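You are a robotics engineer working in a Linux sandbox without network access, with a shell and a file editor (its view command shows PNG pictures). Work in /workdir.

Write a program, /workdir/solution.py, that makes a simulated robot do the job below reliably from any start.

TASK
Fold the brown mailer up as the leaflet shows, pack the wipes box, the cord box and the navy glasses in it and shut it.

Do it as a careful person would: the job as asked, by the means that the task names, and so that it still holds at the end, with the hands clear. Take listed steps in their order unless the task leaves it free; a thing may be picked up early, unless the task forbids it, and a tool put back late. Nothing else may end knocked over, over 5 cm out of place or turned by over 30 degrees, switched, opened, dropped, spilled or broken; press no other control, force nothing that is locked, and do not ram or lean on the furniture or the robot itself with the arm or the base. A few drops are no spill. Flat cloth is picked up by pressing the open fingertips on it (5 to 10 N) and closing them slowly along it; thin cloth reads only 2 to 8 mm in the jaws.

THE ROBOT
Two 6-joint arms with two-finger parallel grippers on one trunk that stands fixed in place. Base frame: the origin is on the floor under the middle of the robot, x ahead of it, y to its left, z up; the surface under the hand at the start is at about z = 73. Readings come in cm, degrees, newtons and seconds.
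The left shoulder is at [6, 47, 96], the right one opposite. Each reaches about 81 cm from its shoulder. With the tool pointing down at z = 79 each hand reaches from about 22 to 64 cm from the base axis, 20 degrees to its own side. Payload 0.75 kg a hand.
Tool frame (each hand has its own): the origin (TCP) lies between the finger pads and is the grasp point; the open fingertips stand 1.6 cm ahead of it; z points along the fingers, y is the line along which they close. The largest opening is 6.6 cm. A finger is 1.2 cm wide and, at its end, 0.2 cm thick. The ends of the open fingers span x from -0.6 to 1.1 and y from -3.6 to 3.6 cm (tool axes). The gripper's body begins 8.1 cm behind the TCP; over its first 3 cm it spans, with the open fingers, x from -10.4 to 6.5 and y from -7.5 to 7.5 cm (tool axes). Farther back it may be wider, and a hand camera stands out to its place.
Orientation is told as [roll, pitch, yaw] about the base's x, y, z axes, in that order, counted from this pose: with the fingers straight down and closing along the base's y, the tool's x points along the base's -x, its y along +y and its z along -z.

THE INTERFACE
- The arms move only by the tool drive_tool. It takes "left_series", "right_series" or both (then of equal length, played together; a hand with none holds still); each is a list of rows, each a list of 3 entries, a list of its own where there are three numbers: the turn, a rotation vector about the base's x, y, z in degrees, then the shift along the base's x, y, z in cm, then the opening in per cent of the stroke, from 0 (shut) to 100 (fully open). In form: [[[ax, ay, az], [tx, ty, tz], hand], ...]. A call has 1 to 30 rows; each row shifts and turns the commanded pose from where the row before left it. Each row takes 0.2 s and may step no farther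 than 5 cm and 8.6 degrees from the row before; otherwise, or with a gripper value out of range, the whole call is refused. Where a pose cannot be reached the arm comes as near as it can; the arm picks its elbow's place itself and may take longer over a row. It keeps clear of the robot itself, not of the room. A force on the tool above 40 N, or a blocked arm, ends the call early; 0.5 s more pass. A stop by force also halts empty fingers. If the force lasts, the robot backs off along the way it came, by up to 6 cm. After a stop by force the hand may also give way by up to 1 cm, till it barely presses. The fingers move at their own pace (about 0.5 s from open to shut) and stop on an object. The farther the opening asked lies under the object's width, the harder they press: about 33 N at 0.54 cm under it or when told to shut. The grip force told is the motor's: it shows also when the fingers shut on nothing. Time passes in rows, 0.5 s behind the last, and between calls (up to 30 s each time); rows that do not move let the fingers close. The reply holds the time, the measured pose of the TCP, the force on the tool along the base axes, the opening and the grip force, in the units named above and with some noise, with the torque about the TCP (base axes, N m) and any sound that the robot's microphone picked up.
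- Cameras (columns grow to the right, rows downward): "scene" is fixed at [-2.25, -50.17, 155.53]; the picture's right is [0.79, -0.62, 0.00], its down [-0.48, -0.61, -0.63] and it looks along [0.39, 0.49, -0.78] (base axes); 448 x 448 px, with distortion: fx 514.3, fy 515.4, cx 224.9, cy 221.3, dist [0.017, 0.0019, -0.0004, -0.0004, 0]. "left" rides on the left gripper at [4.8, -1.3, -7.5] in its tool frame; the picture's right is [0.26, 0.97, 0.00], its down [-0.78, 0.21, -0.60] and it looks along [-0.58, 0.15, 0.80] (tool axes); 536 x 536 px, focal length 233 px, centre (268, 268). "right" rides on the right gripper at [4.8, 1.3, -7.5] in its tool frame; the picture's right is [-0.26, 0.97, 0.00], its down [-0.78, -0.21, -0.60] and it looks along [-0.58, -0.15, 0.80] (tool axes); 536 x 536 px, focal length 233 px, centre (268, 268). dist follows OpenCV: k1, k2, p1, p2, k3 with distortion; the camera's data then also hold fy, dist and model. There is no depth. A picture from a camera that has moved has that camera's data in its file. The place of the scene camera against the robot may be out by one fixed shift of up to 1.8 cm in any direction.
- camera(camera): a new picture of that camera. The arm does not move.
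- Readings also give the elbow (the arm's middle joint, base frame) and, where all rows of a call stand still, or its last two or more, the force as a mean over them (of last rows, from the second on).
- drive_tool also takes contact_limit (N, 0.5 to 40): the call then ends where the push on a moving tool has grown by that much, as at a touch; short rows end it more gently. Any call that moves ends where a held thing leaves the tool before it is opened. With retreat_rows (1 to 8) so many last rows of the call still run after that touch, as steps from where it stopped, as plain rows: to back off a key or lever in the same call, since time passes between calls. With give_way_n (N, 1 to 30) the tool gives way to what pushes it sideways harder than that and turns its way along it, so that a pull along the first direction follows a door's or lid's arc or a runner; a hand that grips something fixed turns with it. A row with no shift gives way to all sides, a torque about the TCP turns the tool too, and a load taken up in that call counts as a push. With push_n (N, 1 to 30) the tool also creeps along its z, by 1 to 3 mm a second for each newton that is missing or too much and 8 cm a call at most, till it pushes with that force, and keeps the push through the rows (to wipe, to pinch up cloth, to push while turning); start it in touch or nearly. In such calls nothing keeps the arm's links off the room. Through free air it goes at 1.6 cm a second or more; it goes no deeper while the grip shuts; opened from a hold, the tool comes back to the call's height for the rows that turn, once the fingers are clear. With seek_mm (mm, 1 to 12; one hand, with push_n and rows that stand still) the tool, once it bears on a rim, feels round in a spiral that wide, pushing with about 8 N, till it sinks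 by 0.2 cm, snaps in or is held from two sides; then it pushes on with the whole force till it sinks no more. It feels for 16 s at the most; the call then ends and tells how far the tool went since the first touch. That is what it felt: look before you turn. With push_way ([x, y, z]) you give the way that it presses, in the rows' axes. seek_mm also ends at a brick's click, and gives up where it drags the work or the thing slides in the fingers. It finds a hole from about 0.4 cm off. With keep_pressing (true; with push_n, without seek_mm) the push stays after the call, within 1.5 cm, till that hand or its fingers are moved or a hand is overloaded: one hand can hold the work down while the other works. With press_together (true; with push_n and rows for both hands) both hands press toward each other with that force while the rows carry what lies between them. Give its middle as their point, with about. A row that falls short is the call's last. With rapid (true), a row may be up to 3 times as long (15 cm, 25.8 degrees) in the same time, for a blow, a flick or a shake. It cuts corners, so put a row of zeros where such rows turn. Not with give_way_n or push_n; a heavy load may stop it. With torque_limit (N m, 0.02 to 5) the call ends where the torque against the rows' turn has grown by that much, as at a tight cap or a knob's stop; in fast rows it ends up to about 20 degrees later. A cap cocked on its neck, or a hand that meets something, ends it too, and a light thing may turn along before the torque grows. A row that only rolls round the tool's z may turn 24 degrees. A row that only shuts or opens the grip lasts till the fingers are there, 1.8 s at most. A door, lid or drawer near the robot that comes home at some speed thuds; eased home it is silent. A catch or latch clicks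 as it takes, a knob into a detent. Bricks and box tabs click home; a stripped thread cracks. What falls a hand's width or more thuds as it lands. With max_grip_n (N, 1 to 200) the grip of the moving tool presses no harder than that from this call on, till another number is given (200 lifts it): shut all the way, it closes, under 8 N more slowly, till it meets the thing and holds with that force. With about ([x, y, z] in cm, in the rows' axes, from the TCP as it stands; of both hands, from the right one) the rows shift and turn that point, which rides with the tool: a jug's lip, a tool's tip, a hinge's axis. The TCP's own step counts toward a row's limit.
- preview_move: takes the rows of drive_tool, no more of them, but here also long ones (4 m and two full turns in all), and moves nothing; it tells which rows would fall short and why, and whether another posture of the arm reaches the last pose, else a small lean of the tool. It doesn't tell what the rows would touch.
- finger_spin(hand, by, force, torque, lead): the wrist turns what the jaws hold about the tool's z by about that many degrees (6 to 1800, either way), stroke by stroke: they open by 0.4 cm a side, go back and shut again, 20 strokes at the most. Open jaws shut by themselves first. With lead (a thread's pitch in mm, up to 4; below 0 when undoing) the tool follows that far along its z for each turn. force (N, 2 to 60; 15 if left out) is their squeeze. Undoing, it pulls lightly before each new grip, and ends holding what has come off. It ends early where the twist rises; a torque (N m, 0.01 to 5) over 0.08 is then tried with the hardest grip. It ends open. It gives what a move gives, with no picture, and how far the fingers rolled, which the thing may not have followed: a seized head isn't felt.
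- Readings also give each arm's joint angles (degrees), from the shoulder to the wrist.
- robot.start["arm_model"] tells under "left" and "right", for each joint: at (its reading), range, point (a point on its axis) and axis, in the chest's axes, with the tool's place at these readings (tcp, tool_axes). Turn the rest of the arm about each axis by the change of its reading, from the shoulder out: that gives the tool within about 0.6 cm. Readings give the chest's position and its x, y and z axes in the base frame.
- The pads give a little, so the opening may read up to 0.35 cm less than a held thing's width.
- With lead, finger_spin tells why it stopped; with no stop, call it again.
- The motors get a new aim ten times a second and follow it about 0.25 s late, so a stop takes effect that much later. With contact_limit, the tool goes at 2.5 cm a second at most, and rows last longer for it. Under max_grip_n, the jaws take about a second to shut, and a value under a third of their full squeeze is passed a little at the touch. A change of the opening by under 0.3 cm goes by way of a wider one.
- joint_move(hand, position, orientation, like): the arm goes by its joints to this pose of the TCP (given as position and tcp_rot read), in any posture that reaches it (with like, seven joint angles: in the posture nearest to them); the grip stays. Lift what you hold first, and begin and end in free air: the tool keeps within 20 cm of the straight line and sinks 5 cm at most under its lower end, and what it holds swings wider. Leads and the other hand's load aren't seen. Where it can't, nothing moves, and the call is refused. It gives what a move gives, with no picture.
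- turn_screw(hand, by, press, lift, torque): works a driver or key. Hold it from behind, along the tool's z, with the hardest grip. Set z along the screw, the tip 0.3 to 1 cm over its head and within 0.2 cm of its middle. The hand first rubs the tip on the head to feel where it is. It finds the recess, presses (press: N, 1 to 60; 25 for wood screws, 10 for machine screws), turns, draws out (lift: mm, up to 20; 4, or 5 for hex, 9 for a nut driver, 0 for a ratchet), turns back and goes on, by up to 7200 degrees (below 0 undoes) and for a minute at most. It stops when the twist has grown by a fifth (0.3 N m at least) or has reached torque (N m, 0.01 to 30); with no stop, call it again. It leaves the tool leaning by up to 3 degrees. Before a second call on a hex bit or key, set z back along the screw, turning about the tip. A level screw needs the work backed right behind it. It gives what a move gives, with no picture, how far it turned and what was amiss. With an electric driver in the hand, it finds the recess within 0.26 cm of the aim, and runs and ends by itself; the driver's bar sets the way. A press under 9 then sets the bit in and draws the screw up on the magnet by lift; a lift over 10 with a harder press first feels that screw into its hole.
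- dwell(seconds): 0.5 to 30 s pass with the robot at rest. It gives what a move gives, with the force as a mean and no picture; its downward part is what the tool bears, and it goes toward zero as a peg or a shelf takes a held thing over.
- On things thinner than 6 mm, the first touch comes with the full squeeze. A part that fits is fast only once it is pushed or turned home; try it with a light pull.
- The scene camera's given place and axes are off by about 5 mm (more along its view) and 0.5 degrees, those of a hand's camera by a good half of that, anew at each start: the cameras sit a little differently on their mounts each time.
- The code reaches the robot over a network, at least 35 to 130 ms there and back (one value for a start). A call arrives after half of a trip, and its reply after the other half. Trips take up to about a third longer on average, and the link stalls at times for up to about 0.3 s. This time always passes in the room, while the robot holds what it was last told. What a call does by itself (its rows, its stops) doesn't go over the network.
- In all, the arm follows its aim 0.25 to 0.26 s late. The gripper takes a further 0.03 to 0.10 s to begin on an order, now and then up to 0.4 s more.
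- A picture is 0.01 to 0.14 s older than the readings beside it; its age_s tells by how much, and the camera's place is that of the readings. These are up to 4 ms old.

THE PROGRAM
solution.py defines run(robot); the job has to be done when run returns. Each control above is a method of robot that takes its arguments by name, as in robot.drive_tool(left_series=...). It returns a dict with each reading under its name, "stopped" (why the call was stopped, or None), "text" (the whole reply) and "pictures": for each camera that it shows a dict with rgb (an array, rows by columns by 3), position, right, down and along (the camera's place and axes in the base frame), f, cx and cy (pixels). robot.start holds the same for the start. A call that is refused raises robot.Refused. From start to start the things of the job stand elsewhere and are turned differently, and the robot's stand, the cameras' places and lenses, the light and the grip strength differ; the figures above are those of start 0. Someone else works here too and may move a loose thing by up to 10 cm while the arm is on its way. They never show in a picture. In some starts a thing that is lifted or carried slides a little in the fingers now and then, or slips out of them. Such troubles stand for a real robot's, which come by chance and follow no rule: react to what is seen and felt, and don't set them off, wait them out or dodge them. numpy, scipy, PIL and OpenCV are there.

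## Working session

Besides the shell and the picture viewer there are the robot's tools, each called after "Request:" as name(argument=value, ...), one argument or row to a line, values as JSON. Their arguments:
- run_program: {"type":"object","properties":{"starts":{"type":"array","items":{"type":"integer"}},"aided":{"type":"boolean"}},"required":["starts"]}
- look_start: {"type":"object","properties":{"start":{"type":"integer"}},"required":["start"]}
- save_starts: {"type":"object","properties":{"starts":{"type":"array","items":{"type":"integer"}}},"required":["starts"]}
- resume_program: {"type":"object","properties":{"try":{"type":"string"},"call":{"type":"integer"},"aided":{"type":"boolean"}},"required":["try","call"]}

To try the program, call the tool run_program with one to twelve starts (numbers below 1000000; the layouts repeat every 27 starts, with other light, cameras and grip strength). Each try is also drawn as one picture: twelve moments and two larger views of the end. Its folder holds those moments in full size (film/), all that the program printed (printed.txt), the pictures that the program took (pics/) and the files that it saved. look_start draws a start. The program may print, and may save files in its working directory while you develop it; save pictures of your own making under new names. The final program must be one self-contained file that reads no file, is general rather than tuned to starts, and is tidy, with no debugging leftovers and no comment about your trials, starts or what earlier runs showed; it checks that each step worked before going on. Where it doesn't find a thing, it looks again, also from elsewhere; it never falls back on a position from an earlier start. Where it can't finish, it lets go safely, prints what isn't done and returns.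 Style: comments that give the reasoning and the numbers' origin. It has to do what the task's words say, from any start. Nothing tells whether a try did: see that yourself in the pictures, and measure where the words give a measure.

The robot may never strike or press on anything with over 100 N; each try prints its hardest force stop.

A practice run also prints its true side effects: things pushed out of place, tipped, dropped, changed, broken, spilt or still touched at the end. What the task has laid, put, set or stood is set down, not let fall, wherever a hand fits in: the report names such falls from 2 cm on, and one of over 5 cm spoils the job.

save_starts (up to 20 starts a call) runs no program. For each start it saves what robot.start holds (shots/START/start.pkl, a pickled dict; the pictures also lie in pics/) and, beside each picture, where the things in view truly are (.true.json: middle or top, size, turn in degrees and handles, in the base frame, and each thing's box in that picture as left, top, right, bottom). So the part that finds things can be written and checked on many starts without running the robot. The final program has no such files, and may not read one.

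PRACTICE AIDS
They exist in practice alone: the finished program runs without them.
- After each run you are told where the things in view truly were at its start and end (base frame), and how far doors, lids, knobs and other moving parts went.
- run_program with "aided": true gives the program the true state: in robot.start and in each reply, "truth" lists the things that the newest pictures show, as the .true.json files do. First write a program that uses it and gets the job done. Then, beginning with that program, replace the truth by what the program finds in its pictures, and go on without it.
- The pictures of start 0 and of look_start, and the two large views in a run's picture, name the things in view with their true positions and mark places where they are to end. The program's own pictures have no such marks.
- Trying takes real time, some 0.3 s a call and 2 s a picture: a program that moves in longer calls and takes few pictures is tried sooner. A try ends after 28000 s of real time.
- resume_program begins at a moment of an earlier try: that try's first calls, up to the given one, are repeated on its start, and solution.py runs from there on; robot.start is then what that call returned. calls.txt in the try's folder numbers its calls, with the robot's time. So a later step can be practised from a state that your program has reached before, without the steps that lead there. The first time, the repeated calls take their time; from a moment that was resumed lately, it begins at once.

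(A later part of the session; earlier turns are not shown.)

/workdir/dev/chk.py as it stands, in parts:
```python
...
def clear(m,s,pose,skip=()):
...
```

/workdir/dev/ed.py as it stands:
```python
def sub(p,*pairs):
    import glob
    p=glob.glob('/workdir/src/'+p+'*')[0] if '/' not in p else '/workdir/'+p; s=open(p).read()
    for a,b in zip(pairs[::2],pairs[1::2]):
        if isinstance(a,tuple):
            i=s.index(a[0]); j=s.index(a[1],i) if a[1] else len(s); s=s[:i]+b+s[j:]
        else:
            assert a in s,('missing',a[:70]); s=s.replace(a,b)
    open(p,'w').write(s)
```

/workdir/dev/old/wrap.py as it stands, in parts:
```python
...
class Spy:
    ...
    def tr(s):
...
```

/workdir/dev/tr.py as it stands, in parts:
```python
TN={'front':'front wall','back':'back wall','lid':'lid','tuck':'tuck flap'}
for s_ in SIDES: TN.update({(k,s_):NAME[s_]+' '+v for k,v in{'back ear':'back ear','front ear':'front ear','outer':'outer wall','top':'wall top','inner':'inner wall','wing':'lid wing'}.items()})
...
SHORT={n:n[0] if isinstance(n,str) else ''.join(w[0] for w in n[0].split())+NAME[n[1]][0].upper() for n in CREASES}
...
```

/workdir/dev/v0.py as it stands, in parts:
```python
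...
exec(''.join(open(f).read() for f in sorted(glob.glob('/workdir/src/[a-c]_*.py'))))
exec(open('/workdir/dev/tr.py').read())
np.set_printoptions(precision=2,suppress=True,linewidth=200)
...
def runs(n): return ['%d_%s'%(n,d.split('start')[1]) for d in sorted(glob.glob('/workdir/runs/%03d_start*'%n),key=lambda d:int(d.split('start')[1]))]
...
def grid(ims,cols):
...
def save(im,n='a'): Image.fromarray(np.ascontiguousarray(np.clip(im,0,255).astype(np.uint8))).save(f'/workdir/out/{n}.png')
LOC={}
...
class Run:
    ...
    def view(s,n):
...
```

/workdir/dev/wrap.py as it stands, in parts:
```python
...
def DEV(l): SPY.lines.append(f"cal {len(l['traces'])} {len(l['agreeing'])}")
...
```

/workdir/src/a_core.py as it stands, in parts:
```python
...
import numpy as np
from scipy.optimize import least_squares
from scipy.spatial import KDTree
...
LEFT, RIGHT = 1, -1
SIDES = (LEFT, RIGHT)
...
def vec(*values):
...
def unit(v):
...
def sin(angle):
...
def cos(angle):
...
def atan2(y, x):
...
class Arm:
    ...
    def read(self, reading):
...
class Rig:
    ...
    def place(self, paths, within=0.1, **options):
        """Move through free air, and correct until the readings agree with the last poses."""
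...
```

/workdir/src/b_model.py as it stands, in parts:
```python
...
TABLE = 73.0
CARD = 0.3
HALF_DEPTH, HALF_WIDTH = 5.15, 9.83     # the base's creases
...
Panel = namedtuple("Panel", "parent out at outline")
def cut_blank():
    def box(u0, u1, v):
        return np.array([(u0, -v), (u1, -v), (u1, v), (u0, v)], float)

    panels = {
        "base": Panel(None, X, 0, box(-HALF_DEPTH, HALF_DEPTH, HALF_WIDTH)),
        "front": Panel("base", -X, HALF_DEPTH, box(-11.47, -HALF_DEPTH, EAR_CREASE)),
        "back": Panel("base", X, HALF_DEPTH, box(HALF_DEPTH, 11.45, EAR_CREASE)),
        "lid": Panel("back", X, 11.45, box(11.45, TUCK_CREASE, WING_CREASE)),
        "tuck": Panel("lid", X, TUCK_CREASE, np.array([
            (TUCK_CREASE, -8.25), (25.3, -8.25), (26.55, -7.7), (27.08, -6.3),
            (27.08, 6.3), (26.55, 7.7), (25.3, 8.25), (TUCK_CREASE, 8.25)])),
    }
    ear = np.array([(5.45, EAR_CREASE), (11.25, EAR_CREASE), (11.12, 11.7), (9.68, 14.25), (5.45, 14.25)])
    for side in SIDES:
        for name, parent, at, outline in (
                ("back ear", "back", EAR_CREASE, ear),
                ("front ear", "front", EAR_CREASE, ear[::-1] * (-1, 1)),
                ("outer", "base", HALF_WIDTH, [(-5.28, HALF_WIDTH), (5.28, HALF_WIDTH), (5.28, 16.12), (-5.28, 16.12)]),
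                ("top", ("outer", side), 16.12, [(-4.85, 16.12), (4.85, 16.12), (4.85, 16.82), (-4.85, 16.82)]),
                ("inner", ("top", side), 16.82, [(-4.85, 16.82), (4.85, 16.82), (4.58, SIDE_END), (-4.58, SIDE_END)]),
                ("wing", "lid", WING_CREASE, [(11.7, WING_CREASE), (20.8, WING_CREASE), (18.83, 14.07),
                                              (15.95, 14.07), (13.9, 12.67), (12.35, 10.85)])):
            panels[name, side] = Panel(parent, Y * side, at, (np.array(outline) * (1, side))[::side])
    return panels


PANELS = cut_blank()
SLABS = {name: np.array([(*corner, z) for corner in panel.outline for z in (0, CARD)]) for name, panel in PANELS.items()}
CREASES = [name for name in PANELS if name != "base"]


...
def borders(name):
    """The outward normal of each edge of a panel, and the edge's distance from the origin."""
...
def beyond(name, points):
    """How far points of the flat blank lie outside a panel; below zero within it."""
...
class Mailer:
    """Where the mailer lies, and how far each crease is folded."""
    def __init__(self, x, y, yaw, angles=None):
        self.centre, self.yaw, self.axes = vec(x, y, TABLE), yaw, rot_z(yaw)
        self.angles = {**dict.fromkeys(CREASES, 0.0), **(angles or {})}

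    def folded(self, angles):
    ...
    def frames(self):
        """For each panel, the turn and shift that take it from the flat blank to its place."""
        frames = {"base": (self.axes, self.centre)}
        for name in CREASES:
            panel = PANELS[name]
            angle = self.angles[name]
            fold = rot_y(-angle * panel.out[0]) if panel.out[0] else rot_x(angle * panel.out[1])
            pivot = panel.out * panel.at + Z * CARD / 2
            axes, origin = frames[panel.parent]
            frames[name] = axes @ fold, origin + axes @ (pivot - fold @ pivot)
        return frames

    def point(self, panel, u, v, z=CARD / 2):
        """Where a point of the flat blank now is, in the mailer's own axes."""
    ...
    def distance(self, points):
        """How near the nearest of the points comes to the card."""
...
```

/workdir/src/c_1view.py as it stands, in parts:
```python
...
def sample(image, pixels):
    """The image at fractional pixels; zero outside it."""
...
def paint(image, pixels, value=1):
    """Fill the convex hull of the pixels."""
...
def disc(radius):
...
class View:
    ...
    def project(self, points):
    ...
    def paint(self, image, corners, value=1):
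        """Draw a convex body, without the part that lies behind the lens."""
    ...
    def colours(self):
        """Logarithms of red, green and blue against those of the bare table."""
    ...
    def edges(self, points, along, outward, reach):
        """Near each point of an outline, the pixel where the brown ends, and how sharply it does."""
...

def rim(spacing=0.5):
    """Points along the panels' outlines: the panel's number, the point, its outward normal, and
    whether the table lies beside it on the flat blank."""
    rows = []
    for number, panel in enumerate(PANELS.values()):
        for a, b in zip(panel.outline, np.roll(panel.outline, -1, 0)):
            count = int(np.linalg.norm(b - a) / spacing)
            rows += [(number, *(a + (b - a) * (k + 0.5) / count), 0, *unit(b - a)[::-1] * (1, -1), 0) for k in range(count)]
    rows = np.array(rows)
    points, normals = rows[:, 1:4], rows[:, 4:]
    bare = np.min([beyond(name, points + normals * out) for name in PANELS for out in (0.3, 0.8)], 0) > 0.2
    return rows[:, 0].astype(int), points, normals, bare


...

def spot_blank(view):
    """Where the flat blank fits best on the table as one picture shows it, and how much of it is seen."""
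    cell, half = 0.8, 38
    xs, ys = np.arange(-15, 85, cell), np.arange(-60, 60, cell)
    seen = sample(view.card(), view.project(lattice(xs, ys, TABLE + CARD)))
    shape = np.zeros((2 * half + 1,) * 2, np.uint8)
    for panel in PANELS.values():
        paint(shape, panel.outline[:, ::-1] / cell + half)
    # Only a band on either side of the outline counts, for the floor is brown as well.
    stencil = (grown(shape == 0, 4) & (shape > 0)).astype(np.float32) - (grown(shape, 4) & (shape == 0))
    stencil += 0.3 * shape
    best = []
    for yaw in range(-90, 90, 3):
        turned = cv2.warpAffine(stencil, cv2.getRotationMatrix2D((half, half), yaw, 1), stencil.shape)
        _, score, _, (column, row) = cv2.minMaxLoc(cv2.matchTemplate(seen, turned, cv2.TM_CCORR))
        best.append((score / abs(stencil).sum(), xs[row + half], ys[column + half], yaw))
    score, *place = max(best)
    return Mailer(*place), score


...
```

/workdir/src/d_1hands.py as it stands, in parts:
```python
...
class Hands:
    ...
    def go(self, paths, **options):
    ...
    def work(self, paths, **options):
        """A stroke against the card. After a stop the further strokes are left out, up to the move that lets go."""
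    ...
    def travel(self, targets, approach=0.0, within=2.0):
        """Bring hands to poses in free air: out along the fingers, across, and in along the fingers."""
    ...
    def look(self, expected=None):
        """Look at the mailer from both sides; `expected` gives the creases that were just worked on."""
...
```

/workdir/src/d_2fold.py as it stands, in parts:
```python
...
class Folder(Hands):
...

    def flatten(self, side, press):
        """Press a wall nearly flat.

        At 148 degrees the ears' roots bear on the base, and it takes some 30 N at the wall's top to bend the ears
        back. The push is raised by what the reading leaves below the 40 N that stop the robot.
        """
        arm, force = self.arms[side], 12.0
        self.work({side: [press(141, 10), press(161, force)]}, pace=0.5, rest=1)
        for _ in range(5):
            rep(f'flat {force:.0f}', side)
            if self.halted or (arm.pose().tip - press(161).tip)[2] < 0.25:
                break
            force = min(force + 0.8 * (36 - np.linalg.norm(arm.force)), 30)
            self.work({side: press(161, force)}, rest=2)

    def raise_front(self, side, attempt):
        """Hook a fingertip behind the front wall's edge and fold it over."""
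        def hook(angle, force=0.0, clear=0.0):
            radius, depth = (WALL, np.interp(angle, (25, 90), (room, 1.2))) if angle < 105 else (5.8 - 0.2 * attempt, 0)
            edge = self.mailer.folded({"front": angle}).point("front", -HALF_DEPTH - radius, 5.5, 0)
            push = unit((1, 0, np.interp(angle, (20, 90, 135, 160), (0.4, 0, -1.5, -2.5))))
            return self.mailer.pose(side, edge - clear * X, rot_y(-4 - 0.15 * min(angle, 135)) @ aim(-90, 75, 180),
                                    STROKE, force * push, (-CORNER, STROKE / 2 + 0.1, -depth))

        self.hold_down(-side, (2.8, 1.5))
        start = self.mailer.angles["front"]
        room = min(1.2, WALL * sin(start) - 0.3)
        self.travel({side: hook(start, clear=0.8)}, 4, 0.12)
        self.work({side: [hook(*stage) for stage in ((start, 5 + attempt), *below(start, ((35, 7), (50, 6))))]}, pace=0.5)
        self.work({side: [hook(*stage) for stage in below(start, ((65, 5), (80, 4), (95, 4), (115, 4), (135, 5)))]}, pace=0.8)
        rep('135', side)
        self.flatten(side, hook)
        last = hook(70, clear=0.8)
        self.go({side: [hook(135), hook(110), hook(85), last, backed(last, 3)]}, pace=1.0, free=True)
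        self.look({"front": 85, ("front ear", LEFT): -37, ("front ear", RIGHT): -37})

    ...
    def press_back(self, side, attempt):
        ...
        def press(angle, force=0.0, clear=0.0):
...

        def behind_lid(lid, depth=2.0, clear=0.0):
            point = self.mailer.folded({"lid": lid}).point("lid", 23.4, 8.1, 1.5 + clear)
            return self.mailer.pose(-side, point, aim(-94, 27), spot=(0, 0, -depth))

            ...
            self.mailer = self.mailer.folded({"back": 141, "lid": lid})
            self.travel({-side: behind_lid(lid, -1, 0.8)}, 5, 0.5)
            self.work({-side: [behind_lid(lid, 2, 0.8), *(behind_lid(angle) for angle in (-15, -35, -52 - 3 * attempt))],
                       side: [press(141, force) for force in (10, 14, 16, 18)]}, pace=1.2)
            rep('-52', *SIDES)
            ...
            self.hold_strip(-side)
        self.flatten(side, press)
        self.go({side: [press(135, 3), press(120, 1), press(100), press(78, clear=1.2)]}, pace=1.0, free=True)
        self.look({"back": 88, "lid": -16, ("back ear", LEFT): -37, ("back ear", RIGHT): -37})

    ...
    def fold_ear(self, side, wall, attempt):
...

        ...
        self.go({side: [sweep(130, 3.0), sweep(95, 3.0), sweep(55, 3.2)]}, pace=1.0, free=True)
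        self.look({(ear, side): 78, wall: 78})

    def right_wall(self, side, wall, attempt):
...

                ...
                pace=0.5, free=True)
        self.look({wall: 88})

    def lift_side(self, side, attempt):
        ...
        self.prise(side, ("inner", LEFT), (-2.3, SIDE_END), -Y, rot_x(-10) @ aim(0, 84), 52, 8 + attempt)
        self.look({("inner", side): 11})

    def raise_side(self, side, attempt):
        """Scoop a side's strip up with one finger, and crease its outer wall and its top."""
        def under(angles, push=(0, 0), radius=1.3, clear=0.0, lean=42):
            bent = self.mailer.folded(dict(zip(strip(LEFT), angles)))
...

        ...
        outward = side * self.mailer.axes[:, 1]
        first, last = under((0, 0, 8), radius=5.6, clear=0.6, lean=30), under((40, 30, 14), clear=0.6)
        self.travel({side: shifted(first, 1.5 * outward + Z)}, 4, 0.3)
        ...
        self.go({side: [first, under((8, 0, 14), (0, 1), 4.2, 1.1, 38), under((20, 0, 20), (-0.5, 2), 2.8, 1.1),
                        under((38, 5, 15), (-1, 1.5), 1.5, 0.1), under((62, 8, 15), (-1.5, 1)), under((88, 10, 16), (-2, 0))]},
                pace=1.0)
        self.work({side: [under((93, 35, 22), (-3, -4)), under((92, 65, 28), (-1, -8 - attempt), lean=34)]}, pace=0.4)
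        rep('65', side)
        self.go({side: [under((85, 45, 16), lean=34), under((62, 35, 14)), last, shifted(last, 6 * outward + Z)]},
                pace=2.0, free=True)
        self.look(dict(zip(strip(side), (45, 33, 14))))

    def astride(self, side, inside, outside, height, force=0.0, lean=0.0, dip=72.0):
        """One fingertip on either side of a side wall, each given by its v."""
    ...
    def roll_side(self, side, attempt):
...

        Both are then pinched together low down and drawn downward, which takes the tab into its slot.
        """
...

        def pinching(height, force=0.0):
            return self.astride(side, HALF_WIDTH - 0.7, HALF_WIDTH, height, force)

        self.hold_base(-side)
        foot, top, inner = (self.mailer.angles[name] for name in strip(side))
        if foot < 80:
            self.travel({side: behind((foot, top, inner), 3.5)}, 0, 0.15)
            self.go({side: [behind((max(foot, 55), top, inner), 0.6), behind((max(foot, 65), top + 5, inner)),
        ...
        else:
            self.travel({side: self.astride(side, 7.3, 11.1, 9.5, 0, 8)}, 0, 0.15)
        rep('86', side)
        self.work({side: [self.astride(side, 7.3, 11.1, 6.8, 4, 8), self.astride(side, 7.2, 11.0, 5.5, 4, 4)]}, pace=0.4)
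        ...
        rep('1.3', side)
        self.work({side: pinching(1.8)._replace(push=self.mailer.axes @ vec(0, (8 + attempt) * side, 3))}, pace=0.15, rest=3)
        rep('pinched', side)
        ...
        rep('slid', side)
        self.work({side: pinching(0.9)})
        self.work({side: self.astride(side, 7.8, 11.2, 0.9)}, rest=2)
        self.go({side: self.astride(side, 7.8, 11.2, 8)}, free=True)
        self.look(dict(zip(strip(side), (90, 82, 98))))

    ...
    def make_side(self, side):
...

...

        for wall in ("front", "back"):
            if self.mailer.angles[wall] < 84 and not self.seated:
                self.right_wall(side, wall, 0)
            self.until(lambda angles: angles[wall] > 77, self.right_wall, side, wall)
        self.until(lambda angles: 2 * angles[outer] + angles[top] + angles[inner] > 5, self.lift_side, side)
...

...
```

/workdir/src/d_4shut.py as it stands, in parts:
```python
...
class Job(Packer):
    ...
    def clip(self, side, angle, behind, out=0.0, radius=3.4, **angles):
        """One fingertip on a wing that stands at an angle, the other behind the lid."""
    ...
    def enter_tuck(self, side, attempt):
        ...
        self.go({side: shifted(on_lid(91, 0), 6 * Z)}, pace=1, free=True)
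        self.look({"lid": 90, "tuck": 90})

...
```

View /workdir/runs/071_start8/film.png

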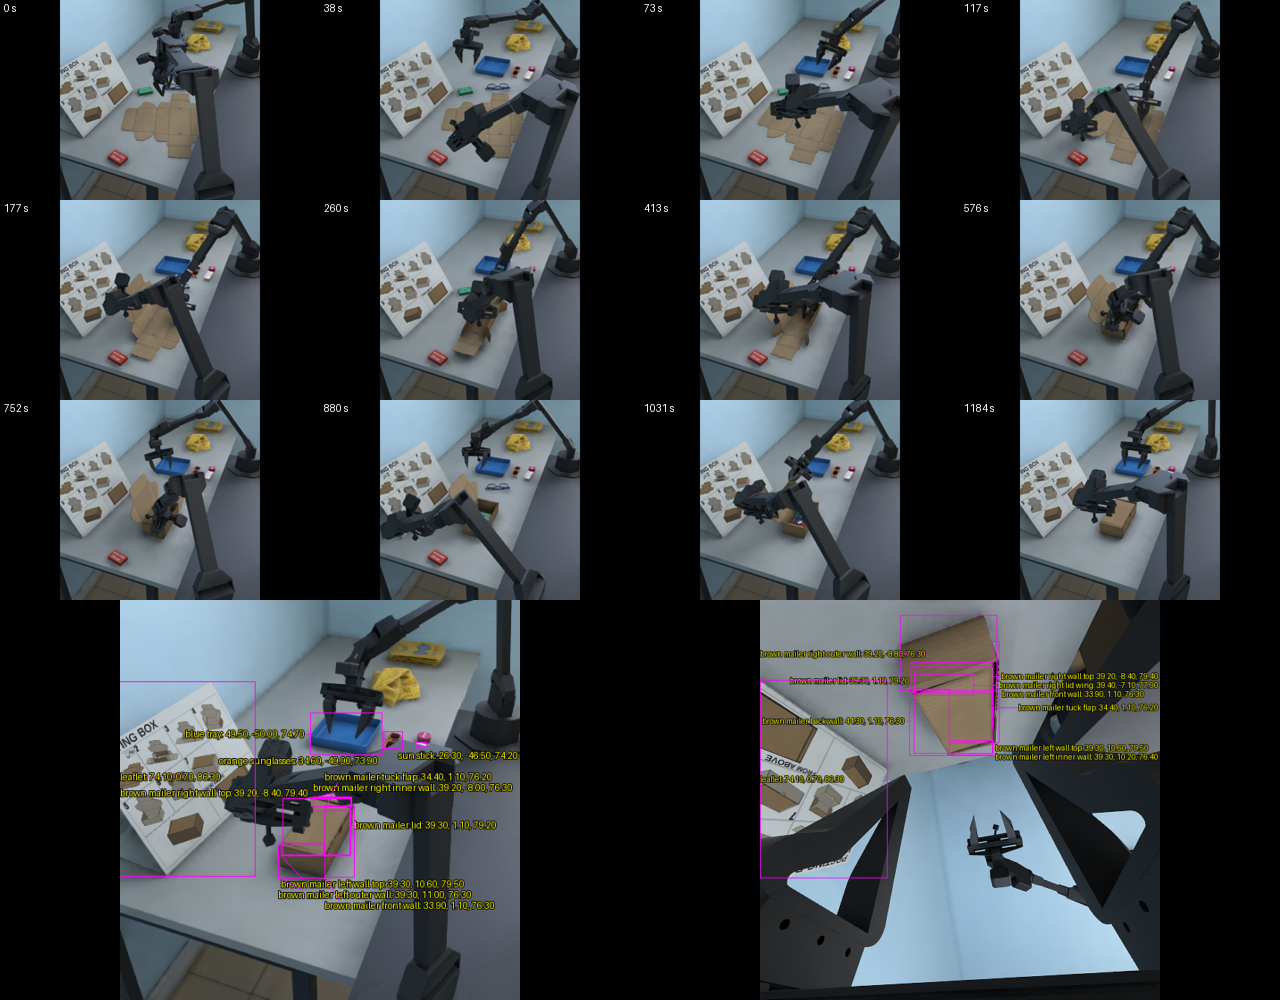

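```bash
cd /workdir
cat > /tmp/e.py <<'E'
exec(open('/workdir/dev/ed.py').read())
sub('d_2','''under((38, 5, 15), (-1, 1.5), 1.5, 0.1), under((62, 8, 15), (-1.5, 1)), under((88, 10, 16), (-2, 0))]},''',
'''under((38, 5, 15), (-1, 1.5), 1.5, 0.1), under((62, 8, 15), (-1.5, 1), 1.0), under((88, 10, 16), (-2, 0))]},''',
'def under(angles, push=(0, 0), radius=1.3,','def under(angles, push=(0, 0), radius=0.7,',
'''        self.work({side: [under((93, 35, 22), (-3, -4)), under((92, 65, 28), (-1, -8 - attempt), lean=34)]}, pace=0.4)
''','''        # The nearer to the inner crease the fingertip presses, the more of the fold goes to the stiffer top crease.
        self.work({side: [under((93, 35, 22), (-4, -4)), under((92, 65, 26), (-2, -9), lean=34),
                          under((92, 95, 28), (0, -12 - attempt), lean=26)]}, pace=0.3, rest=1)
''','''[under((85, 45, 16), lean=34), under((62, 35, 14)), last''','''[under((85, 55, 16), lean=34), under((62, 42, 14)), last''',
'under((40, 30, 14), clear=0.6)','under((40, 38, 14), clear=0.6)','(45, 33, 14))))','(40, 40, 15))))',
('        Both are then pinched together low','        """\n        def behind'),'''        The fingertip then presses it home low down and draws it downward, which takes the tab into its slot. The hand
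        leans inward for that: flat pads would squeeze the top of the roll and lift the tab.
''',
'''            return self.astride(side, HALF_WIDTH - 0.7, HALF_WIDTH, height, force)
''','''            return self.astride(side, HALF_WIDTH - 0.8, HALF_WIDTH + 0.55, height, force, -6)
''',
'''        if foot < 80:
''','''        if top + inner < 80:
''',
'''            self.travel({side: self.astride(side, 7.3, 11.1, 9.5, 0, 8)}, 0, 0.15)
''','''            # A strip that has sprung back is stood up by its outer wall first, or it would come down on the ears.
            backing = [self.mailer.folded({("outer", LEFT): angle}).point(("outer", LEFT), 0, 15.4, -0.2)
                       for angle in np.linspace(foot - 10, 90, 4)]
            backing = [self.astride(side, v - 4.6, v, z + 4.6, 0, 45, 82) for _, v, z in backing]
            self.travel({side: backing[0]}, 4, 0.15)
            self.go({side: backing[1:]}, pace=0.7)
''','vec(0, (8 + attempt) * side, 3)','vec(0, (7 + attempt) * side, 2)',
'''        self.work({side: pinching(0.9)})
        self.work({side: self.astride(side, 7.8, 11.2, 0.9)}, rest=2)
''','''        self.work({side: [pinching(0.7, 5), self.astride(side, 8.5, 10.6, 0.7, 2, -6), self.astride(side, 7.8, 11.2, 0.9)]}, rest=2)
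''',
'def flatten(self, side, press):','def flatten(self, side, press, angle):','press(161, force)','press(angle, force)','press(161).tip','press(angle).tip',
'self.flatten(side, hook)','self.flatten(side, hook, 163)','self.flatten(side, press)','self.flatten(side, press, 159)',
'self.look({"back": 88, "lid": -16, ("back ear", LEFT): -37, ("back ear", RIGHT): -37})','self.look({"back": 88, "lid": -18, ("back ear", LEFT): -33, ("back ear", RIGHT): -33})',
'self.look({(ear, side): 78, wall: 78})','self.look({(ear, side): 80, wall: self.mailer.angles[wall] - 8})','self.look({wall: 88})','self.look({wall: 82})','self.look({("inner", side): 11})','self.look({("inner", side): 14})',
'self.mailer.angles[wall] < 84 and','self.mailer.angles[wall] < 81 and','angles[wall] > 77, self.right_wall','angles[wall] > 75, self.right_wall')
E
python3 /tmp/e.py; python3 dev/dry2.py 5 roll_side raise_side| grep -v '^--' | tail -22 | cut -c1-150; cat > /tmp/a.py <<'E'
exec(open('/workdir/dev/v0.py').read())
R=Run('71_8'); print(len(R.looks)); print([(l['n'],len(l['views'])) for l in R.looks])
ims=[]
for n in (163,269,403):
    l=next(l for l in R.looks if l['n']==n); m=Mailer(*l['true'])
    for k in l['views'][:3]:
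        v=R.view(k); ims.append(v.raw[:330,40:496])
save(grid(ims,3))
E
python3 /tmp/a.py
```

```text
    [ -1.6 -13.3 7.5] rail/top=0.4
    [ -1.5 -10.1 7.1] rail/top=0.4 fin+1/inner=-1.8
    [-1.3 -9.2 6.5] rail/top=0.4 fin+1/inner=-0.5
    [-1. -9.1 5.4] rail/top=0.4 fin+1/inner=-0.4
    [-0.7 -9. 4.3] rail/top=0.4 hands 1.5 rail/rail
    [ 0.1 -8.9 1.3] rail/top=0.4 rail/inner=-0.4 hands 0.9 rail/rail
    [-0. -9.7 1.9] rail/top=0.4 fin+1/front ear=-0.3 rail/inner=0.1 hands 0.7 rail/rail
    [-0. -9.7 1.9] rail/top=0.4 fin+1/front ear=-0.3 rail/inner=0.1 hands 0.7 rail/rail
    [ 0.2 -9.7 0.7] rail/top=0.4 fin+1/front ear=-0.5 rail/inner=-1.0 hands 0.6 rail/rail
    [ 0.2 -9.7 0.8] rail/top=0.4 fin+1/front ear=-0.5 rail/inner=-0.9 hands 0.6 rail/rail
    [ 0.2 -9.6 0.8] rail/top=0.4 rail/inner=-0.8 hands 0.5 rail/rail
    [ 0.2 -9.5 0.9] rail/top=0.4 fin+1/outer=-3.1 rail/inner=-1.1 hands 1.5 rail/rail
    [-1.6 -9.5 8. ] rail/top=0.4
    [-1.6 -9.5 8. ] rail/top=0.4
    [-1.9 -9.5 9. ] rail/top=0.4
    [ 9.5 -21.3 14.4] rail/top=0.4
    [ 9.5 -21.3 14.4] rail/top=0.4
    [ 9.5 -21.3 14.4] rail/top=0.4
    [ 0.1 -17.9 19.7] rail/top=0.4
route enter_tuck(-1,) 1 right 4.9 [0] [ -0. -17.  21.] [-2. -2.  6.] clear 13.0 0.0
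route enter_tuck(-1,) 2 right 4.9 [0] [ -0. -17.  21.] [-2. -2.  6.] clear 13.0 0.0
route enter_tuck(-1,) 3 right 4.9 [0] [ -0. -17.  21.] [-2. -2.  6.] clear 13.0 0.0
54
[(48, 4), (53, 2), (65, 3), (70, 2), (81, 3), (93, 4), (98, 2), (110, 2), (115, 3), (129, 3), (134, 2), (144, 3), (154, 2), (163, 3), (174, 4), (178, 2), (186, 3), (195, 3), (204, 3), (210, 2), (218, 3), (228, 3), (236, 3), (244, 3), (257, 3), (269, 3), (284, 3), (299, 3), (314, 3), (330, 3), (343, 4), (347, 2), (358, 3), (364, 2), (377, 3), (387, 3), (403, 3), (412, 3), (418, 4), (438, 2), (444, 2), (451, 4), (469, 2), (475, 2), (481, 4), (502, 2), (508, 2), (515, 4), (532, 4), (559, 4), (585, 4), (590, 2), (597, 2), (605, 4)]Traceback (most recent call last):
  File "/workdir/dev/dry2.py", line 46, in <module>
    job.shut()
    ~~~~~~~~^^
  File "<string>", line 1207, in shut
  File "<string>", line 519, in until
Trouble: could not enter tuck
```

View /workdir/out/a.png

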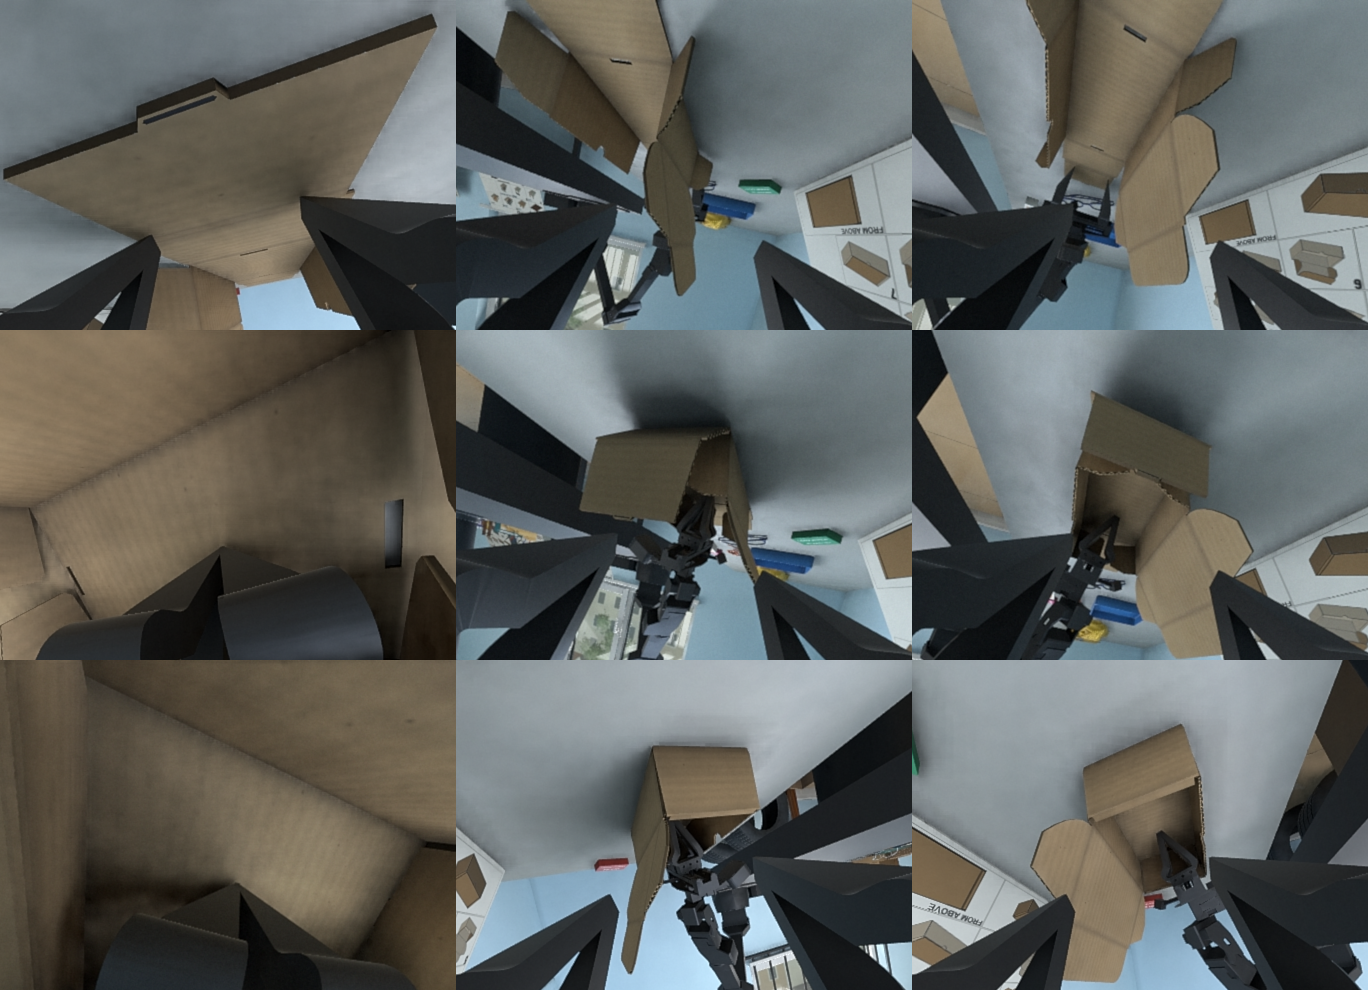

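```bash
cd /workdir && cat > /tmp/e.py <<'E'
exec(open('/workdir/dev/ed.py').read())
sub('b_','''        "base": Panel(None, X, 0, box(''','''        # The base's angle is how far the lid's weight tips the whole blank backward.
        "base": Panel(None, -X, -HALF_DEPTH, box(''',
'''CREASES = [name for name in PANELS if name != "base"]
''','','dict.fromkeys(CREASES, 0.0)','dict.fromkeys(PANELS, 0.0)',
'''        frames = {"base": (self.axes, self.centre)}
        for name in CREASES:
            panel = PANELS[name]
''','''        frames = {}
        for name, panel in PANELS.items():
''','frames[panel.parent]','frames.get(panel.parent, (self.axes, self.centre))')
sub('d_4','self.look({"lid": 90, "tuck": 90})','self.look({"back": 90, "lid": 90, "tuck": 90})')
sub('dev/tr.py',"TN={'front'","CREASES=list(PANELS)[1:]\nTN={'front'")
sub('c_1',('def rim(','def spot_blank'),'''def rim(spacing=0.6):
    """Points along the panels' outlines: the panel's number, the point and its outward normal, whether it lies on
    the crease that the panel hangs by, and whether the table lies beside it on the flat blank."""
    rows = []
    for number, panel in enumerate(PANELS.values()):
        for a, b in zip(panel.outline, np.roll(panel.outline, -1, 0)):
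            count = int(np.linalg.norm(b - a) / spacing)
            rows += [(number, *(a + (b - a) * (k + 0.5) / count), 0, *unit(b - a)[::-1] * (1, -1), 0) for k in range(count)]
    rows = np.array(rows)
    panels, points, normals = rows[:, 0].astype(int), rows[:, 1:4], rows[:, 4:]
    bare = np.min([beyond(name, points + normals * out) for name in PANELS for out in (0.3, 0.8)], 0) > 0.2
    joined = np.array([beyond(name, points + normals * 0.05) < 0 for name in PANELS])
    keep = joined.argmax(0) <= panels
    return (column[keep] for column in (panels, points, normals, joined.any(0), bare))


RIM_PANEL, RIM_POINT, RIM_NORMAL, RIM_CREASE, RIM_BARE = rim()


''')
E
python3 /tmp/e.py; cat > src/c_2track.py <<'E'


# ---------------------------------------------------------------- following the mailer
# Its state is x, y, yaw and the angle of each panel. The model is drawn into the pictures, and the state
# is sought at which it covers the brown and its edges lie on those of the picture.

SLOT = {name: 3 + number for number, name in enumerate(PANELS)}
# Each panel's edges as lines, filled up to eight.
BORDERS = np.array([np.resize(np.c_[borders(name)[0], -borders(name)[1]], (8, 3)) for name in PANELS])
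TURNS = np.arange(0, 180, 15)


def state_of(mailer):
    return vec(*mailer.centre[:2], mailer.yaw, *(mailer.angles[name] for name in PANELS))


def mailer_at(state):
    return Mailer(*state[:3], dict(zip(PANELS, state[3:])))


class Shape:
    """The mailer's corners and edges in one state."""

    def __init__(self, state):
        mailer = mailer_at(state)
        self.corners = mailer.corners()
        self.axes, self.origins = map(np.array, zip(*mailer.frames.values()))
        axes = self.axes[RIM_PANEL]
        self.points = np.einsum("nij,nj->ni", axes, RIM_POINT + CARD / 2 * Z) + self.origins[RIM_PANEL]
        self.outward, self.up = np.einsum("nij,nj->ni", axes, RIM_NORMAL), axes[:, :, 2]
        self.along = np.cross(self.up, self.outward)
        self.marked = ~RIM_CREASE | (abs(state[3 + RIM_PANEL]) > 30)


class Sight:
    """What one picture tells about the mailer."""

    def __init__(self, view, mailer):
        self.view = view
        red, green, blue = np.moveaxis(view.colours(), -1, 0)
        self.tones = np.dstack([green, 2 * (red - blue)])
        # The floor and the leaflet's drawings are brown too, so brown counts for less off the table.
        rays = np.dstack([(np.indices(red.shape)[::-1].transpose(1, 2, 0) - view.middle) / view.focal, np.ones(red.shape)]) @ view.axes.T
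        x, y, _ = np.moveaxis(view.place + rays * (view.place[2] - TABLE) / np.maximum(-rays[..., 2:], 0.01), -1, 0)
        card = np.minimum(view.card(), np.where((x > 25) & (x < 62) & (abs(y) < 38), 1.0, 0.3))
        self.card = cv2.resize(card.astype(np.float32), None, fx=0.5, fy=0.5, interpolation=cv2.INTER_AREA)
        self.pixel = 2 * (mailer.distance(view.place[None]) + 3) / view.focal
        # For each direction, from -1 to 1, whether an edge runs that way within a few pixels.
        smooth = cv2.GaussianBlur(self.tones, (0, 0), 0.9)
        dx, dy = (cv2.Sobel(smooth, -1, *order) / 8 for order in ((1, 0), (0, 1)))
        xx, xy, yy = (cv2.GaussianBlur(product.sum(2), (0, 0), 1.5) for product in (dx * dx, dx * dy, dy * dy))
        across = [np.sqrt(abs(float(cos(a) ** 2) * xx + float(sin(2 * a)) * xy + float(sin(a) ** 2) * yy)) for a in TURNS]
        self.edges = np.array([
            cv2.GaussianBlur(cv2.dilate(np.clip((across[k] - 1.5 * across[k - 6]) / 0.012 - 1, -1, 1), disc(1)), (0, 0), 1.5)
            * view.clear for k in range(len(TURNS))])

    def outline(self, shape):
        """The numbers of the edge points that can be seen, their pixels, and their normals in the picture."""
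        view = self.view
        pixels = view.project(shape.points)
        chosen = np.nonzero(shape.marked & (sample(view.clear, pixels) > 0.99))[0]
        eye = np.einsum("pi,pij->pj", view.place - shape.origins, shape.axes)[:, None]
        rays = (shape.points[chosen] - view.place) @ shape.axes
        share = (CARD / 2 - eye[..., 2]) / (rays[..., 2] + 1e-9)
        hits = eye + rays * share[..., None]
        hits[..., 2] = 1
        inside = (BORDERS @ hits.transpose(0, 2, 1)).max(1) < 0.1
        chosen = chosen[~(inside & (share > 0) & (share < 0.995)).any(0)]
        tangents = view.project(shape.points[chosen] + 0.1 * shape.along[chosen]) - pixels[chosen]
        normals = tangents[:, ::-1] * (-1, 1) / (np.linalg.norm(tangents, axis=1, keepdims=True) + 1e-9)
        outward = view.project(shape.points[chosen] + 0.1 * shape.outward[chosen]) - pixels[chosen]
        return chosen, pixels[chosen], normals * np.sign((outward * normals).sum(1, keepdims=True))

    def cover(self, shape):
        mask = np.zeros(self.card.shape, np.uint8)
        for corners in shape.corners:
            self.view.paint(mask, corners)
        return mask

    def score(self, shape):
        """Square centimetres of brown under the model less those of other colours, plus centimetres of matching edge."""
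        _, pixels, normals = self.outline(shape)
        columns, rows = np.round(pixels).astype(int).T
        turns = np.round(atan2(normals[:, 1], normals[:, 0]) / 15).astype(int) % len(TURNS)
        return (self.card * self.cover(shape)).sum() * self.pixel ** 2 + 0.5 * self.edges[turns, rows, columns].sum()

    def linearised(self, shape, nudged, offsets):
        """For each edge point in view: how strong an edge the picture has at some offsets across it (in cm), and how
        it moves that way with each value of the state and with a turn or shift of the camera."""
        view = self.view
        chosen, pixels, normals = self.outline(shape)
        rays = shape.points[chosen] - view.place
        across = np.cross(rays, shape.along[chosen])
        across /= np.linalg.norm(across, axis=1, keepdims=True)
        across *= np.sign((across * shape.outward[chosen]).sum(1, keepdims=True))
        # The outline lies beyond the middle of the card by as much of its thickness as shows.
        edge = shape.points[chosen] + across * abs((across * shape.up[chosen]).sum(1, keepdims=True)) * CARD / 2
        lines = edge[:, None] + across[:, None] * offsets[:, None]
        step = normals[:, None] * 1.2
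        change = np.mean([sample(self.tones, spots + step) - sample(self.tones, spots - step) for spots in (
            view.project(lines + along * shape.along[chosen][:, None]) for along in (-0.2, 0, 0.2))], 0) if len(chosen) else lines[..., :2]
        strength = np.clip(abs(change[..., 0]) - 0.04, 0, 0.25) + 2 * np.clip(-change[..., 1] - 0.08, 0, 0.6)
        if len(chosen):
            strength = strength * sample(view.clear, view.project(lines))
        moves = np.column_stack([((other.points - shape.points)[chosen] * across).sum(1) for other in nudged])
        return strength, moves, np.c_[np.cross(rays, across) * np.radians(0.25), across * 0.08]


def refine(sights, state, guess, doubt):
    """Draw the model's edges to the picture's, from 0.5 cm off at first and ever more closely."""
    offsets, size = np.arange(-1.2, 1.21, 0.04), len(state)
    for widths in ((0.4, 0.35, 0.3, 0.25), (0.25, 0.2, 0.17, 0.14, 0.12, 0.1, 0.1)):
        shape, nudged = Shape(state), [Shape(state + 0.01 * step) for step in np.diag(doubt)]
        strength, moves, cameras = zip(*(sight.linearised(shape, nudged, offsets) for sight in sights))
        strength, moves = np.vstack(strength), np.c_[100 * np.vstack(moves), block_diag(*cameras)]
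        change = np.zeros(moves.shape[1])
        off = np.r_[(state - guess) / doubt, change[size:]]
        for width in widths:
            pull = strength * np.exp(-0.5 * ((offsets - (moves @ change)[:, None]) / width) ** 2)
            total = pull.sum(1) + 1e-9
            # Neighbouring points err together, so each counts as if it were 0.3 cm in doubt.
            weighted = moves.T * (total / (total + 0.6) / (0.3 + width) ** 2)
            prior = 1 / (1 + (off + change) ** 2 / 4)
            change = np.linalg.solve(weighted @ moves + np.diag(prior), weighted @ (pull @ offsets / total) - prior * off)
        state = state + change[:size] * doubt
    return state


def track(views, expected, before):
    """The mailer as the pictures show it, where a step should have taken it from `before` to `expected`."""
    def score(state):
        shape = Shape(state)
        surprise = np.minimum(*(np.log1p(((state - centre) / doubt) ** 2) + extra for centre, extra in ((guess, 0), (old, 1))))
        sunk = max(0.0, TABLE - 0.2 - shape.points[:, 2].min())
        return sum(sight.score(shape) for sight in sights) - 2 * surprise.sum() - 30 * sunk

    def scan(state, ways):
        for way in ways:
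            state = max((state + step for step in way), key=score)
        return state

    def steps(sizes, shares):
        way = np.zeros(len(guess))
        way[list(shares)] = list(shares.values())
        return np.outer([0, *sizes, *np.negative(sizes)], way)

    def folds(name, sizes):
        """Turn a panel with all that hangs on it, and so that what hangs on it keeps its direction."""
        onward = [child for child, panel in PANELS.items() if panel.parent == name and (panel.out == PANELS[name].out).all()]
        return [steps(sizes, {SLOT[name]: 1}), *(steps(sizes, {SLOT[name]: 1, SLOT[child]: -1.3}) for child in onward)]

    sights = [Sight(view, expected) for view in views]
    guess, old = state_of(expected), state_of(before)
    worked = [name for name in PANELS if abs(guess - old)[SLOT[name]] > 1]
    doubt = vec(1, 1, 3, *(8 if name in worked else 4 if abs(expected.angles[name]) > 4 else 1.5 for name in PANELS))
    shifts = [steps((0.3, 0.7, 1.2, 2, 3.5, 6, 10), {slot: doubt[slot]}) for slot in range(3)]
    tipping = [steps((3, 6, 9, 12), {SLOT["base"]: 1})] * int(8 < expected.angles["back"] < 55)
    wide = [way for name in worked for way in folds(name, (4, 8, 13, 19, 26, 34, 43, 53, 65, 80))]
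    state = scan(max(guess, old, key=score), shifts + tipping + wide + shifts)
    state = refine(sights, state, guess, doubt)
    for _ in range(3):
        others = [way for name in list(PANELS)[1:] for way in folds(name, (7, 15, 25, 38))]
        better = scan(state, shifts + others)
        if score(better) < score(state) + 3:
            break
        state = refine(sights, better, guess, doubt)
    DEV_TRACK(locals())
    return mailer_at(state).folded({"base": 0.0})
E
sed -i 's/^from scipy.optimize import least_squares/from scipy.linalg import block_diag\nfrom scipy.optimize import least_squares/' src/a_core.py
cat > dev/t11.py <<'E'
# tracker offline: t11.py RUN.. [-n look numbers] ; prints only the bad ones
import os; os.environ['OMP_NUM_THREADS']=os.environ['OPENBLAS_NUM_THREADS']='1'
exec(open('/workdir/dev/v0.py').read())
import time,multiprocessing as mp
cv2.setNumThreads(1)
DEV_TRACK=DEV
def one(job):
    r,n=job; R=RUNS[r]; l=next(l for l in R.looks if l['n']==n); t0=time.process_time()
    V=[R.view(k) for k in l['views']]; t=Mailer(*l['true']); m=track(V,Mailer(*l['expected']),Mailer(*l['before']),*l['a'],**l['k'])
    ts=state_of(t); ts[3]=l['tilt'] or 0
    return r,n,str(l['step'])[5:22],len(V),m and state_of(m)-state_of(t),time.process_time()-t0,LOC['score'](LOC['state'])-LOC['score'](ts),LOC['state'],l['tilt'],LOC.get('fit',0)
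def draw(r,n,state):
    R=RUNS[r]; l=next(l for l in R.looks if l['n']==n); ims=[]
    for k in l['views']:
        v=R.view(k); im=(v.raw*(.6+.4*v.clear[...,None])).astype(np.uint8).copy(); s=Sight(v,Mailer(*l['true']))
        for st,c in((state_of(Mailer(*l['true'])),(0,255,0)),(state,(255,0,0))):
            for p in s.outline(Shape(st))[1]: cv2.circle(im,tuple(np.round(p*8).astype(int)),8,c,-1,cv2.LINE_AA,3)
        ims.append(im[:340,40:496])
    return ims
if __name__=='__main__':
    a=sys.argv[1:]; jobs=[]; RUNS={}
    for x in a:
        r,*ns=x.split(':')
        for r in ([r] if '_' in r else runs(int(r))):
            R=RUNS.setdefault(r,Run(r)); N=[l['n'] for l in R.looks if l['true']]
            jobs+=[(r,n) for n in N if not ns or str(n) in ns[0].split(',')]
    with mp.Pool(2) as P: out=P.map(one,jobs,1)
    E=np.array([o[4] for o in out if o[4] is not None])
    for s in SIDES: E[:,SLOT['inner',s]]+=E[:,SLOT['top',s]]; E[:,SLOT['top',s]]=0
    it=iter(E); shown=0
    for r,n,step,nv,e,dt,ds,st,tilt,fit in out:
        if e is None: print(r,n,step,'LOST',fit); continue
        e=next(it)
        if (len(jobs)<8 or abs(e[:2]).max()>.35 or abs(e[2])>1.5 or abs(e[4:]).max()>6) and (shown:=shown+1)<26:
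            print(r,n,step,f'v{nv} ({e[0]:.1f},{e[1]:.1f},{e[2]:.1f})',*[f'{SHORT[k]}{e[SLOT[k]]:+.0f}' for k in CREASES if abs(e[SLOT[k]])>4],f'ds{ds:.0f} fit{fit:.2f}',f'tilt{tilt}/{st[3]:.0f}' if tilt else '')
    print(len(out),'looks',shown,'bad; cpu',np.mean([o[5] for o in out]).round(1),'p90 pose',np.percentile(abs(E[:,:3]),90,0),*[f'{SHORT[k]}{np.percentile(abs(E[:,SLOT[k]]),90):.1f}' for k in CREASES],'minfit',round(min(o[9] for o in out),2))
    if len(jobs)<4: save(grid([im for o in out for im in draw(o[0],o[1],o[7])[-3:]],3))
E
echo 'def DEV_TRACK(l): pass' >> dev/wrap.py; time python3 dev/t11.py 71_8
```

```text
71_8 144 crease_back(1,) 0 v3 (-0.1,-0.2,-0.4) l-10 ds100 fit0.00 
71_8 154 press_back(1,) 0' v2 (-0.1,0.0,0.1) beL+26 beR+25 ds36 fit0.00 
71_8 284 roll_side(1,) 0'] v3 (0.0,-0.2,-0.3) iL-7 ds-5 fit0.00 
71_8 330 roll_side(1,) 3'] v3 (0.0,-0.2,-0.3) beL-4 iL+11 ds-11 fit0.00 
71_8 403 roll_side(-1,) 0' v3 (0.1,-0.1,-0.3) beR-10 feR-5 iR-4 ds-14 fit0.00 
71_8 412 seat_side(-1,) 0' v3 (0.1,0.1,-0.0) iR+10 ds-19 fit0.00 
71_8 451 pack('wipes box', v4 (-0.0,-0.1,0.1) iL+8 iR-5 ds1 fit0.00 
71_8 597 enter_tuck(-1,) 0 v2 (-1.0,0.5,-1.0) f+7 l-56 t-43 ds-86 fit0.00 
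71_8 605 enter_tuck(-1,) 0 v4 (-0.0,-0.2,0.0) l-4 iL+10 iR+8 ds-55 fit0.00 
54 looks 9 bad; cpu 1.8 p90 pose [0.07 0.18 0.49] f2.2 b1.2 l1.2 t1.3 beL0.8 feL0.9 oL1.0 tL0.0 iL4.3 wL0.3 beR0.9 feR1.8 oR1.0 tR0.0 iR2.5 wR0.2 minfit 0
real	0m52.064s
user	1m37.828s
sys	0m0.926s
```

```bash
cd /workdir; time python3 dev/t11.py 71_1 71_3 71_13 71_21 71_25; python3 dev/t11.py 69 70;  python3 dev/t11.py 71_8:144,605
```

```text
71_1 154 crease_back(1,) 0 v3 (-0.0,-0.1,-0.2) l-10 ds132 fit0.00 
71_1 165 press_back(1,) 0' v2 (0.0,0.2,-0.2) b-4 l+5 beL+25 feL-7 beR+25 ds25 fit0.00 
71_1 286 roll_side(1,) 0'] v3 (-0.0,-0.1,-0.1) oL-11 iL-7 ds52 fit0.00 
71_3 180 press_back(-1,) 0 v2 (0.0,0.0,-0.2) l+4 beL+20 beR+20 feR-8 ds51 fit0.00 
71_3 304 roll_side(-1,) 0' v3 (-0.0,0.1,-0.1) iR-8 ds-16 fit0.00 
71_3 317 halted'] v3 (-0.0,0.1,-0.1) iR-7 ds-31 fit0.00 
71_13 154 press_back(-1,) 0 v2 (0.0,-0.2,-0.1) beL+24 beR+24 feR-5 ds30 fit0.00 
71_13 276 roll_side(-1,) 0' v3 (0.0,-0.1,0.6) oR-10 iR-6 ds88 fit0.00 
71_21 152 press_back(1,) 0' v2 (-0.0,0.0,-0.2) beL+14 feL-7 beR+14 ds25 fit0.00 
71_21 269 roll_side(1,) 0'] v3 (-0.1,-0.1,-0.2) oL-10 iL-7 ds43 fit0.00 
71_25 158 crease_back(1,) 0 v3 (-0.1,-0.2,-0.4) l-10 ds131 fit0.00 
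71_25 168 press_back(1,) 0' v2 (-0.1,0.0,-0.4) beL+24 feL-7 beR+23 ds50 fit0.00 
71_25 288 roll_side(1,) 0'] v3 (-0.1,-0.2,-0.6) oL-10 iL-8 ds45 fit0.00 
147 looks 13 bad; cpu 1.6 p90 pose [0.1  0.15 0.57] f1.8 b1.1 l1.0 t0.2 beL1.0 feL1.0 oL0.6 tL0.0 iL0.6 wL0.3 beR1.1 feR1.3 oR0.5 tR0.0 iR0.6 wR0.3 minfit 0
69_11 191 fold_ear(-1, 'fro v3 (-0.0,0.4,-0.0) ds18 fit0.00 
69_19 175 crease_back(1,) 0 v3 (-0.1,-0.0,0.2) l-9 ds131 fit0.00 
69_24 203 crease_back(1,) 0 v3 (-0.0,-0.0,0.1) l-11 ds123 fit0.00 
70_1 142 raise_front(1,) 0 v2 (-0.3,-0.6,-0.9) f+61 feL-37 feR-37 ds-55 fit0.00 tilt3/4
70_1 159 crease_back(1,) 0 v3 (0.0,0.2,-0.5) l+121 ds-152 fit0.00 
70_3 163 raise_front(-1,)  v2 (-0.2,0.2,0.4) f+61 feL-39 feR-37 ds-45 fit0.00 
70_8 128 raise_front(1,) 0 v2 (-0.4,-0.8,-1.5) f+57 feL-38 feR-37 ds-54 fit0.00 
70_8 145 crease_back(1,) 0 v3 (-0.0,-0.3,-0.4) b+39 ds437 fit0.00 
70_8 156 crease_back(1,) 1 v3 (0.0,-0.2,-0.3) b+44 ds436 fit0.00 
70_8 165 crease_back(1,) 2 v3 (-0.0,-0.3,-0.1) b+48 ds433 fit0.00 
70_8 175 crease_back(1,) 3 v3 (-0.0,-0.3,-0.0) b+51 ds428 fit0.00 
70_11 133 raise_front(1,) 0 v2 (-0.1,-0.6,0.2) f+89 feL-31 feR-28 ds-43 fit0.00 
70_21 129 raise_front(1,) 0 v2 (-0.8,-0.6,-2.2) f+66 feL-39 feR-39 ds-57 fit0.00 
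70_21 156 raise_front(1,) 1 v2 (-0.0,0.1,-0.1) feL-10 feR-10 ds3 fit0.00 
70_25 138 raise_front(1,) 0 v2 (-1.0,-0.7,-2.7) f+64 feL-37 feR-40 ds-50 fit0.00 
256 looks 15 bad; cpu 1.5 p90 pose [0.1  0.16 0.43] f1.7 b1.3 l1.3 t0.4 beL0.8 feL0.9 oL0.5 tL0.0 iL0.4 wL0.3 beR0.8 feR1.7 oR0.5 tR0.0 iR0.4 wR0.3 minfit 0
71_8 144 crease_back(1,) 0 v3 (-0.1,-0.2,-0.4) l-10 ds100 fit0.00 
71_8 605 enter_tuck(-1,) 0 v4 (-0.0,-0.2,0.0) l-4 iL+10 iR+8 ds-55 fit0.00 
2 looks 2 bad; cpu 3.4 p90 pose [0.06 0.19 0.37] f2.4 b1.4 l9.6 t1.5 beL0.5 feL0.1 oL1.2 tL0.0 iL8.8 wL0.2 beR1.3 feR1.3 oR1.9 tR0.0 iR6.9 wR0.1 minfit 0
real	2m0.915s
user	3m54.997s
sys	0m1.293s
```

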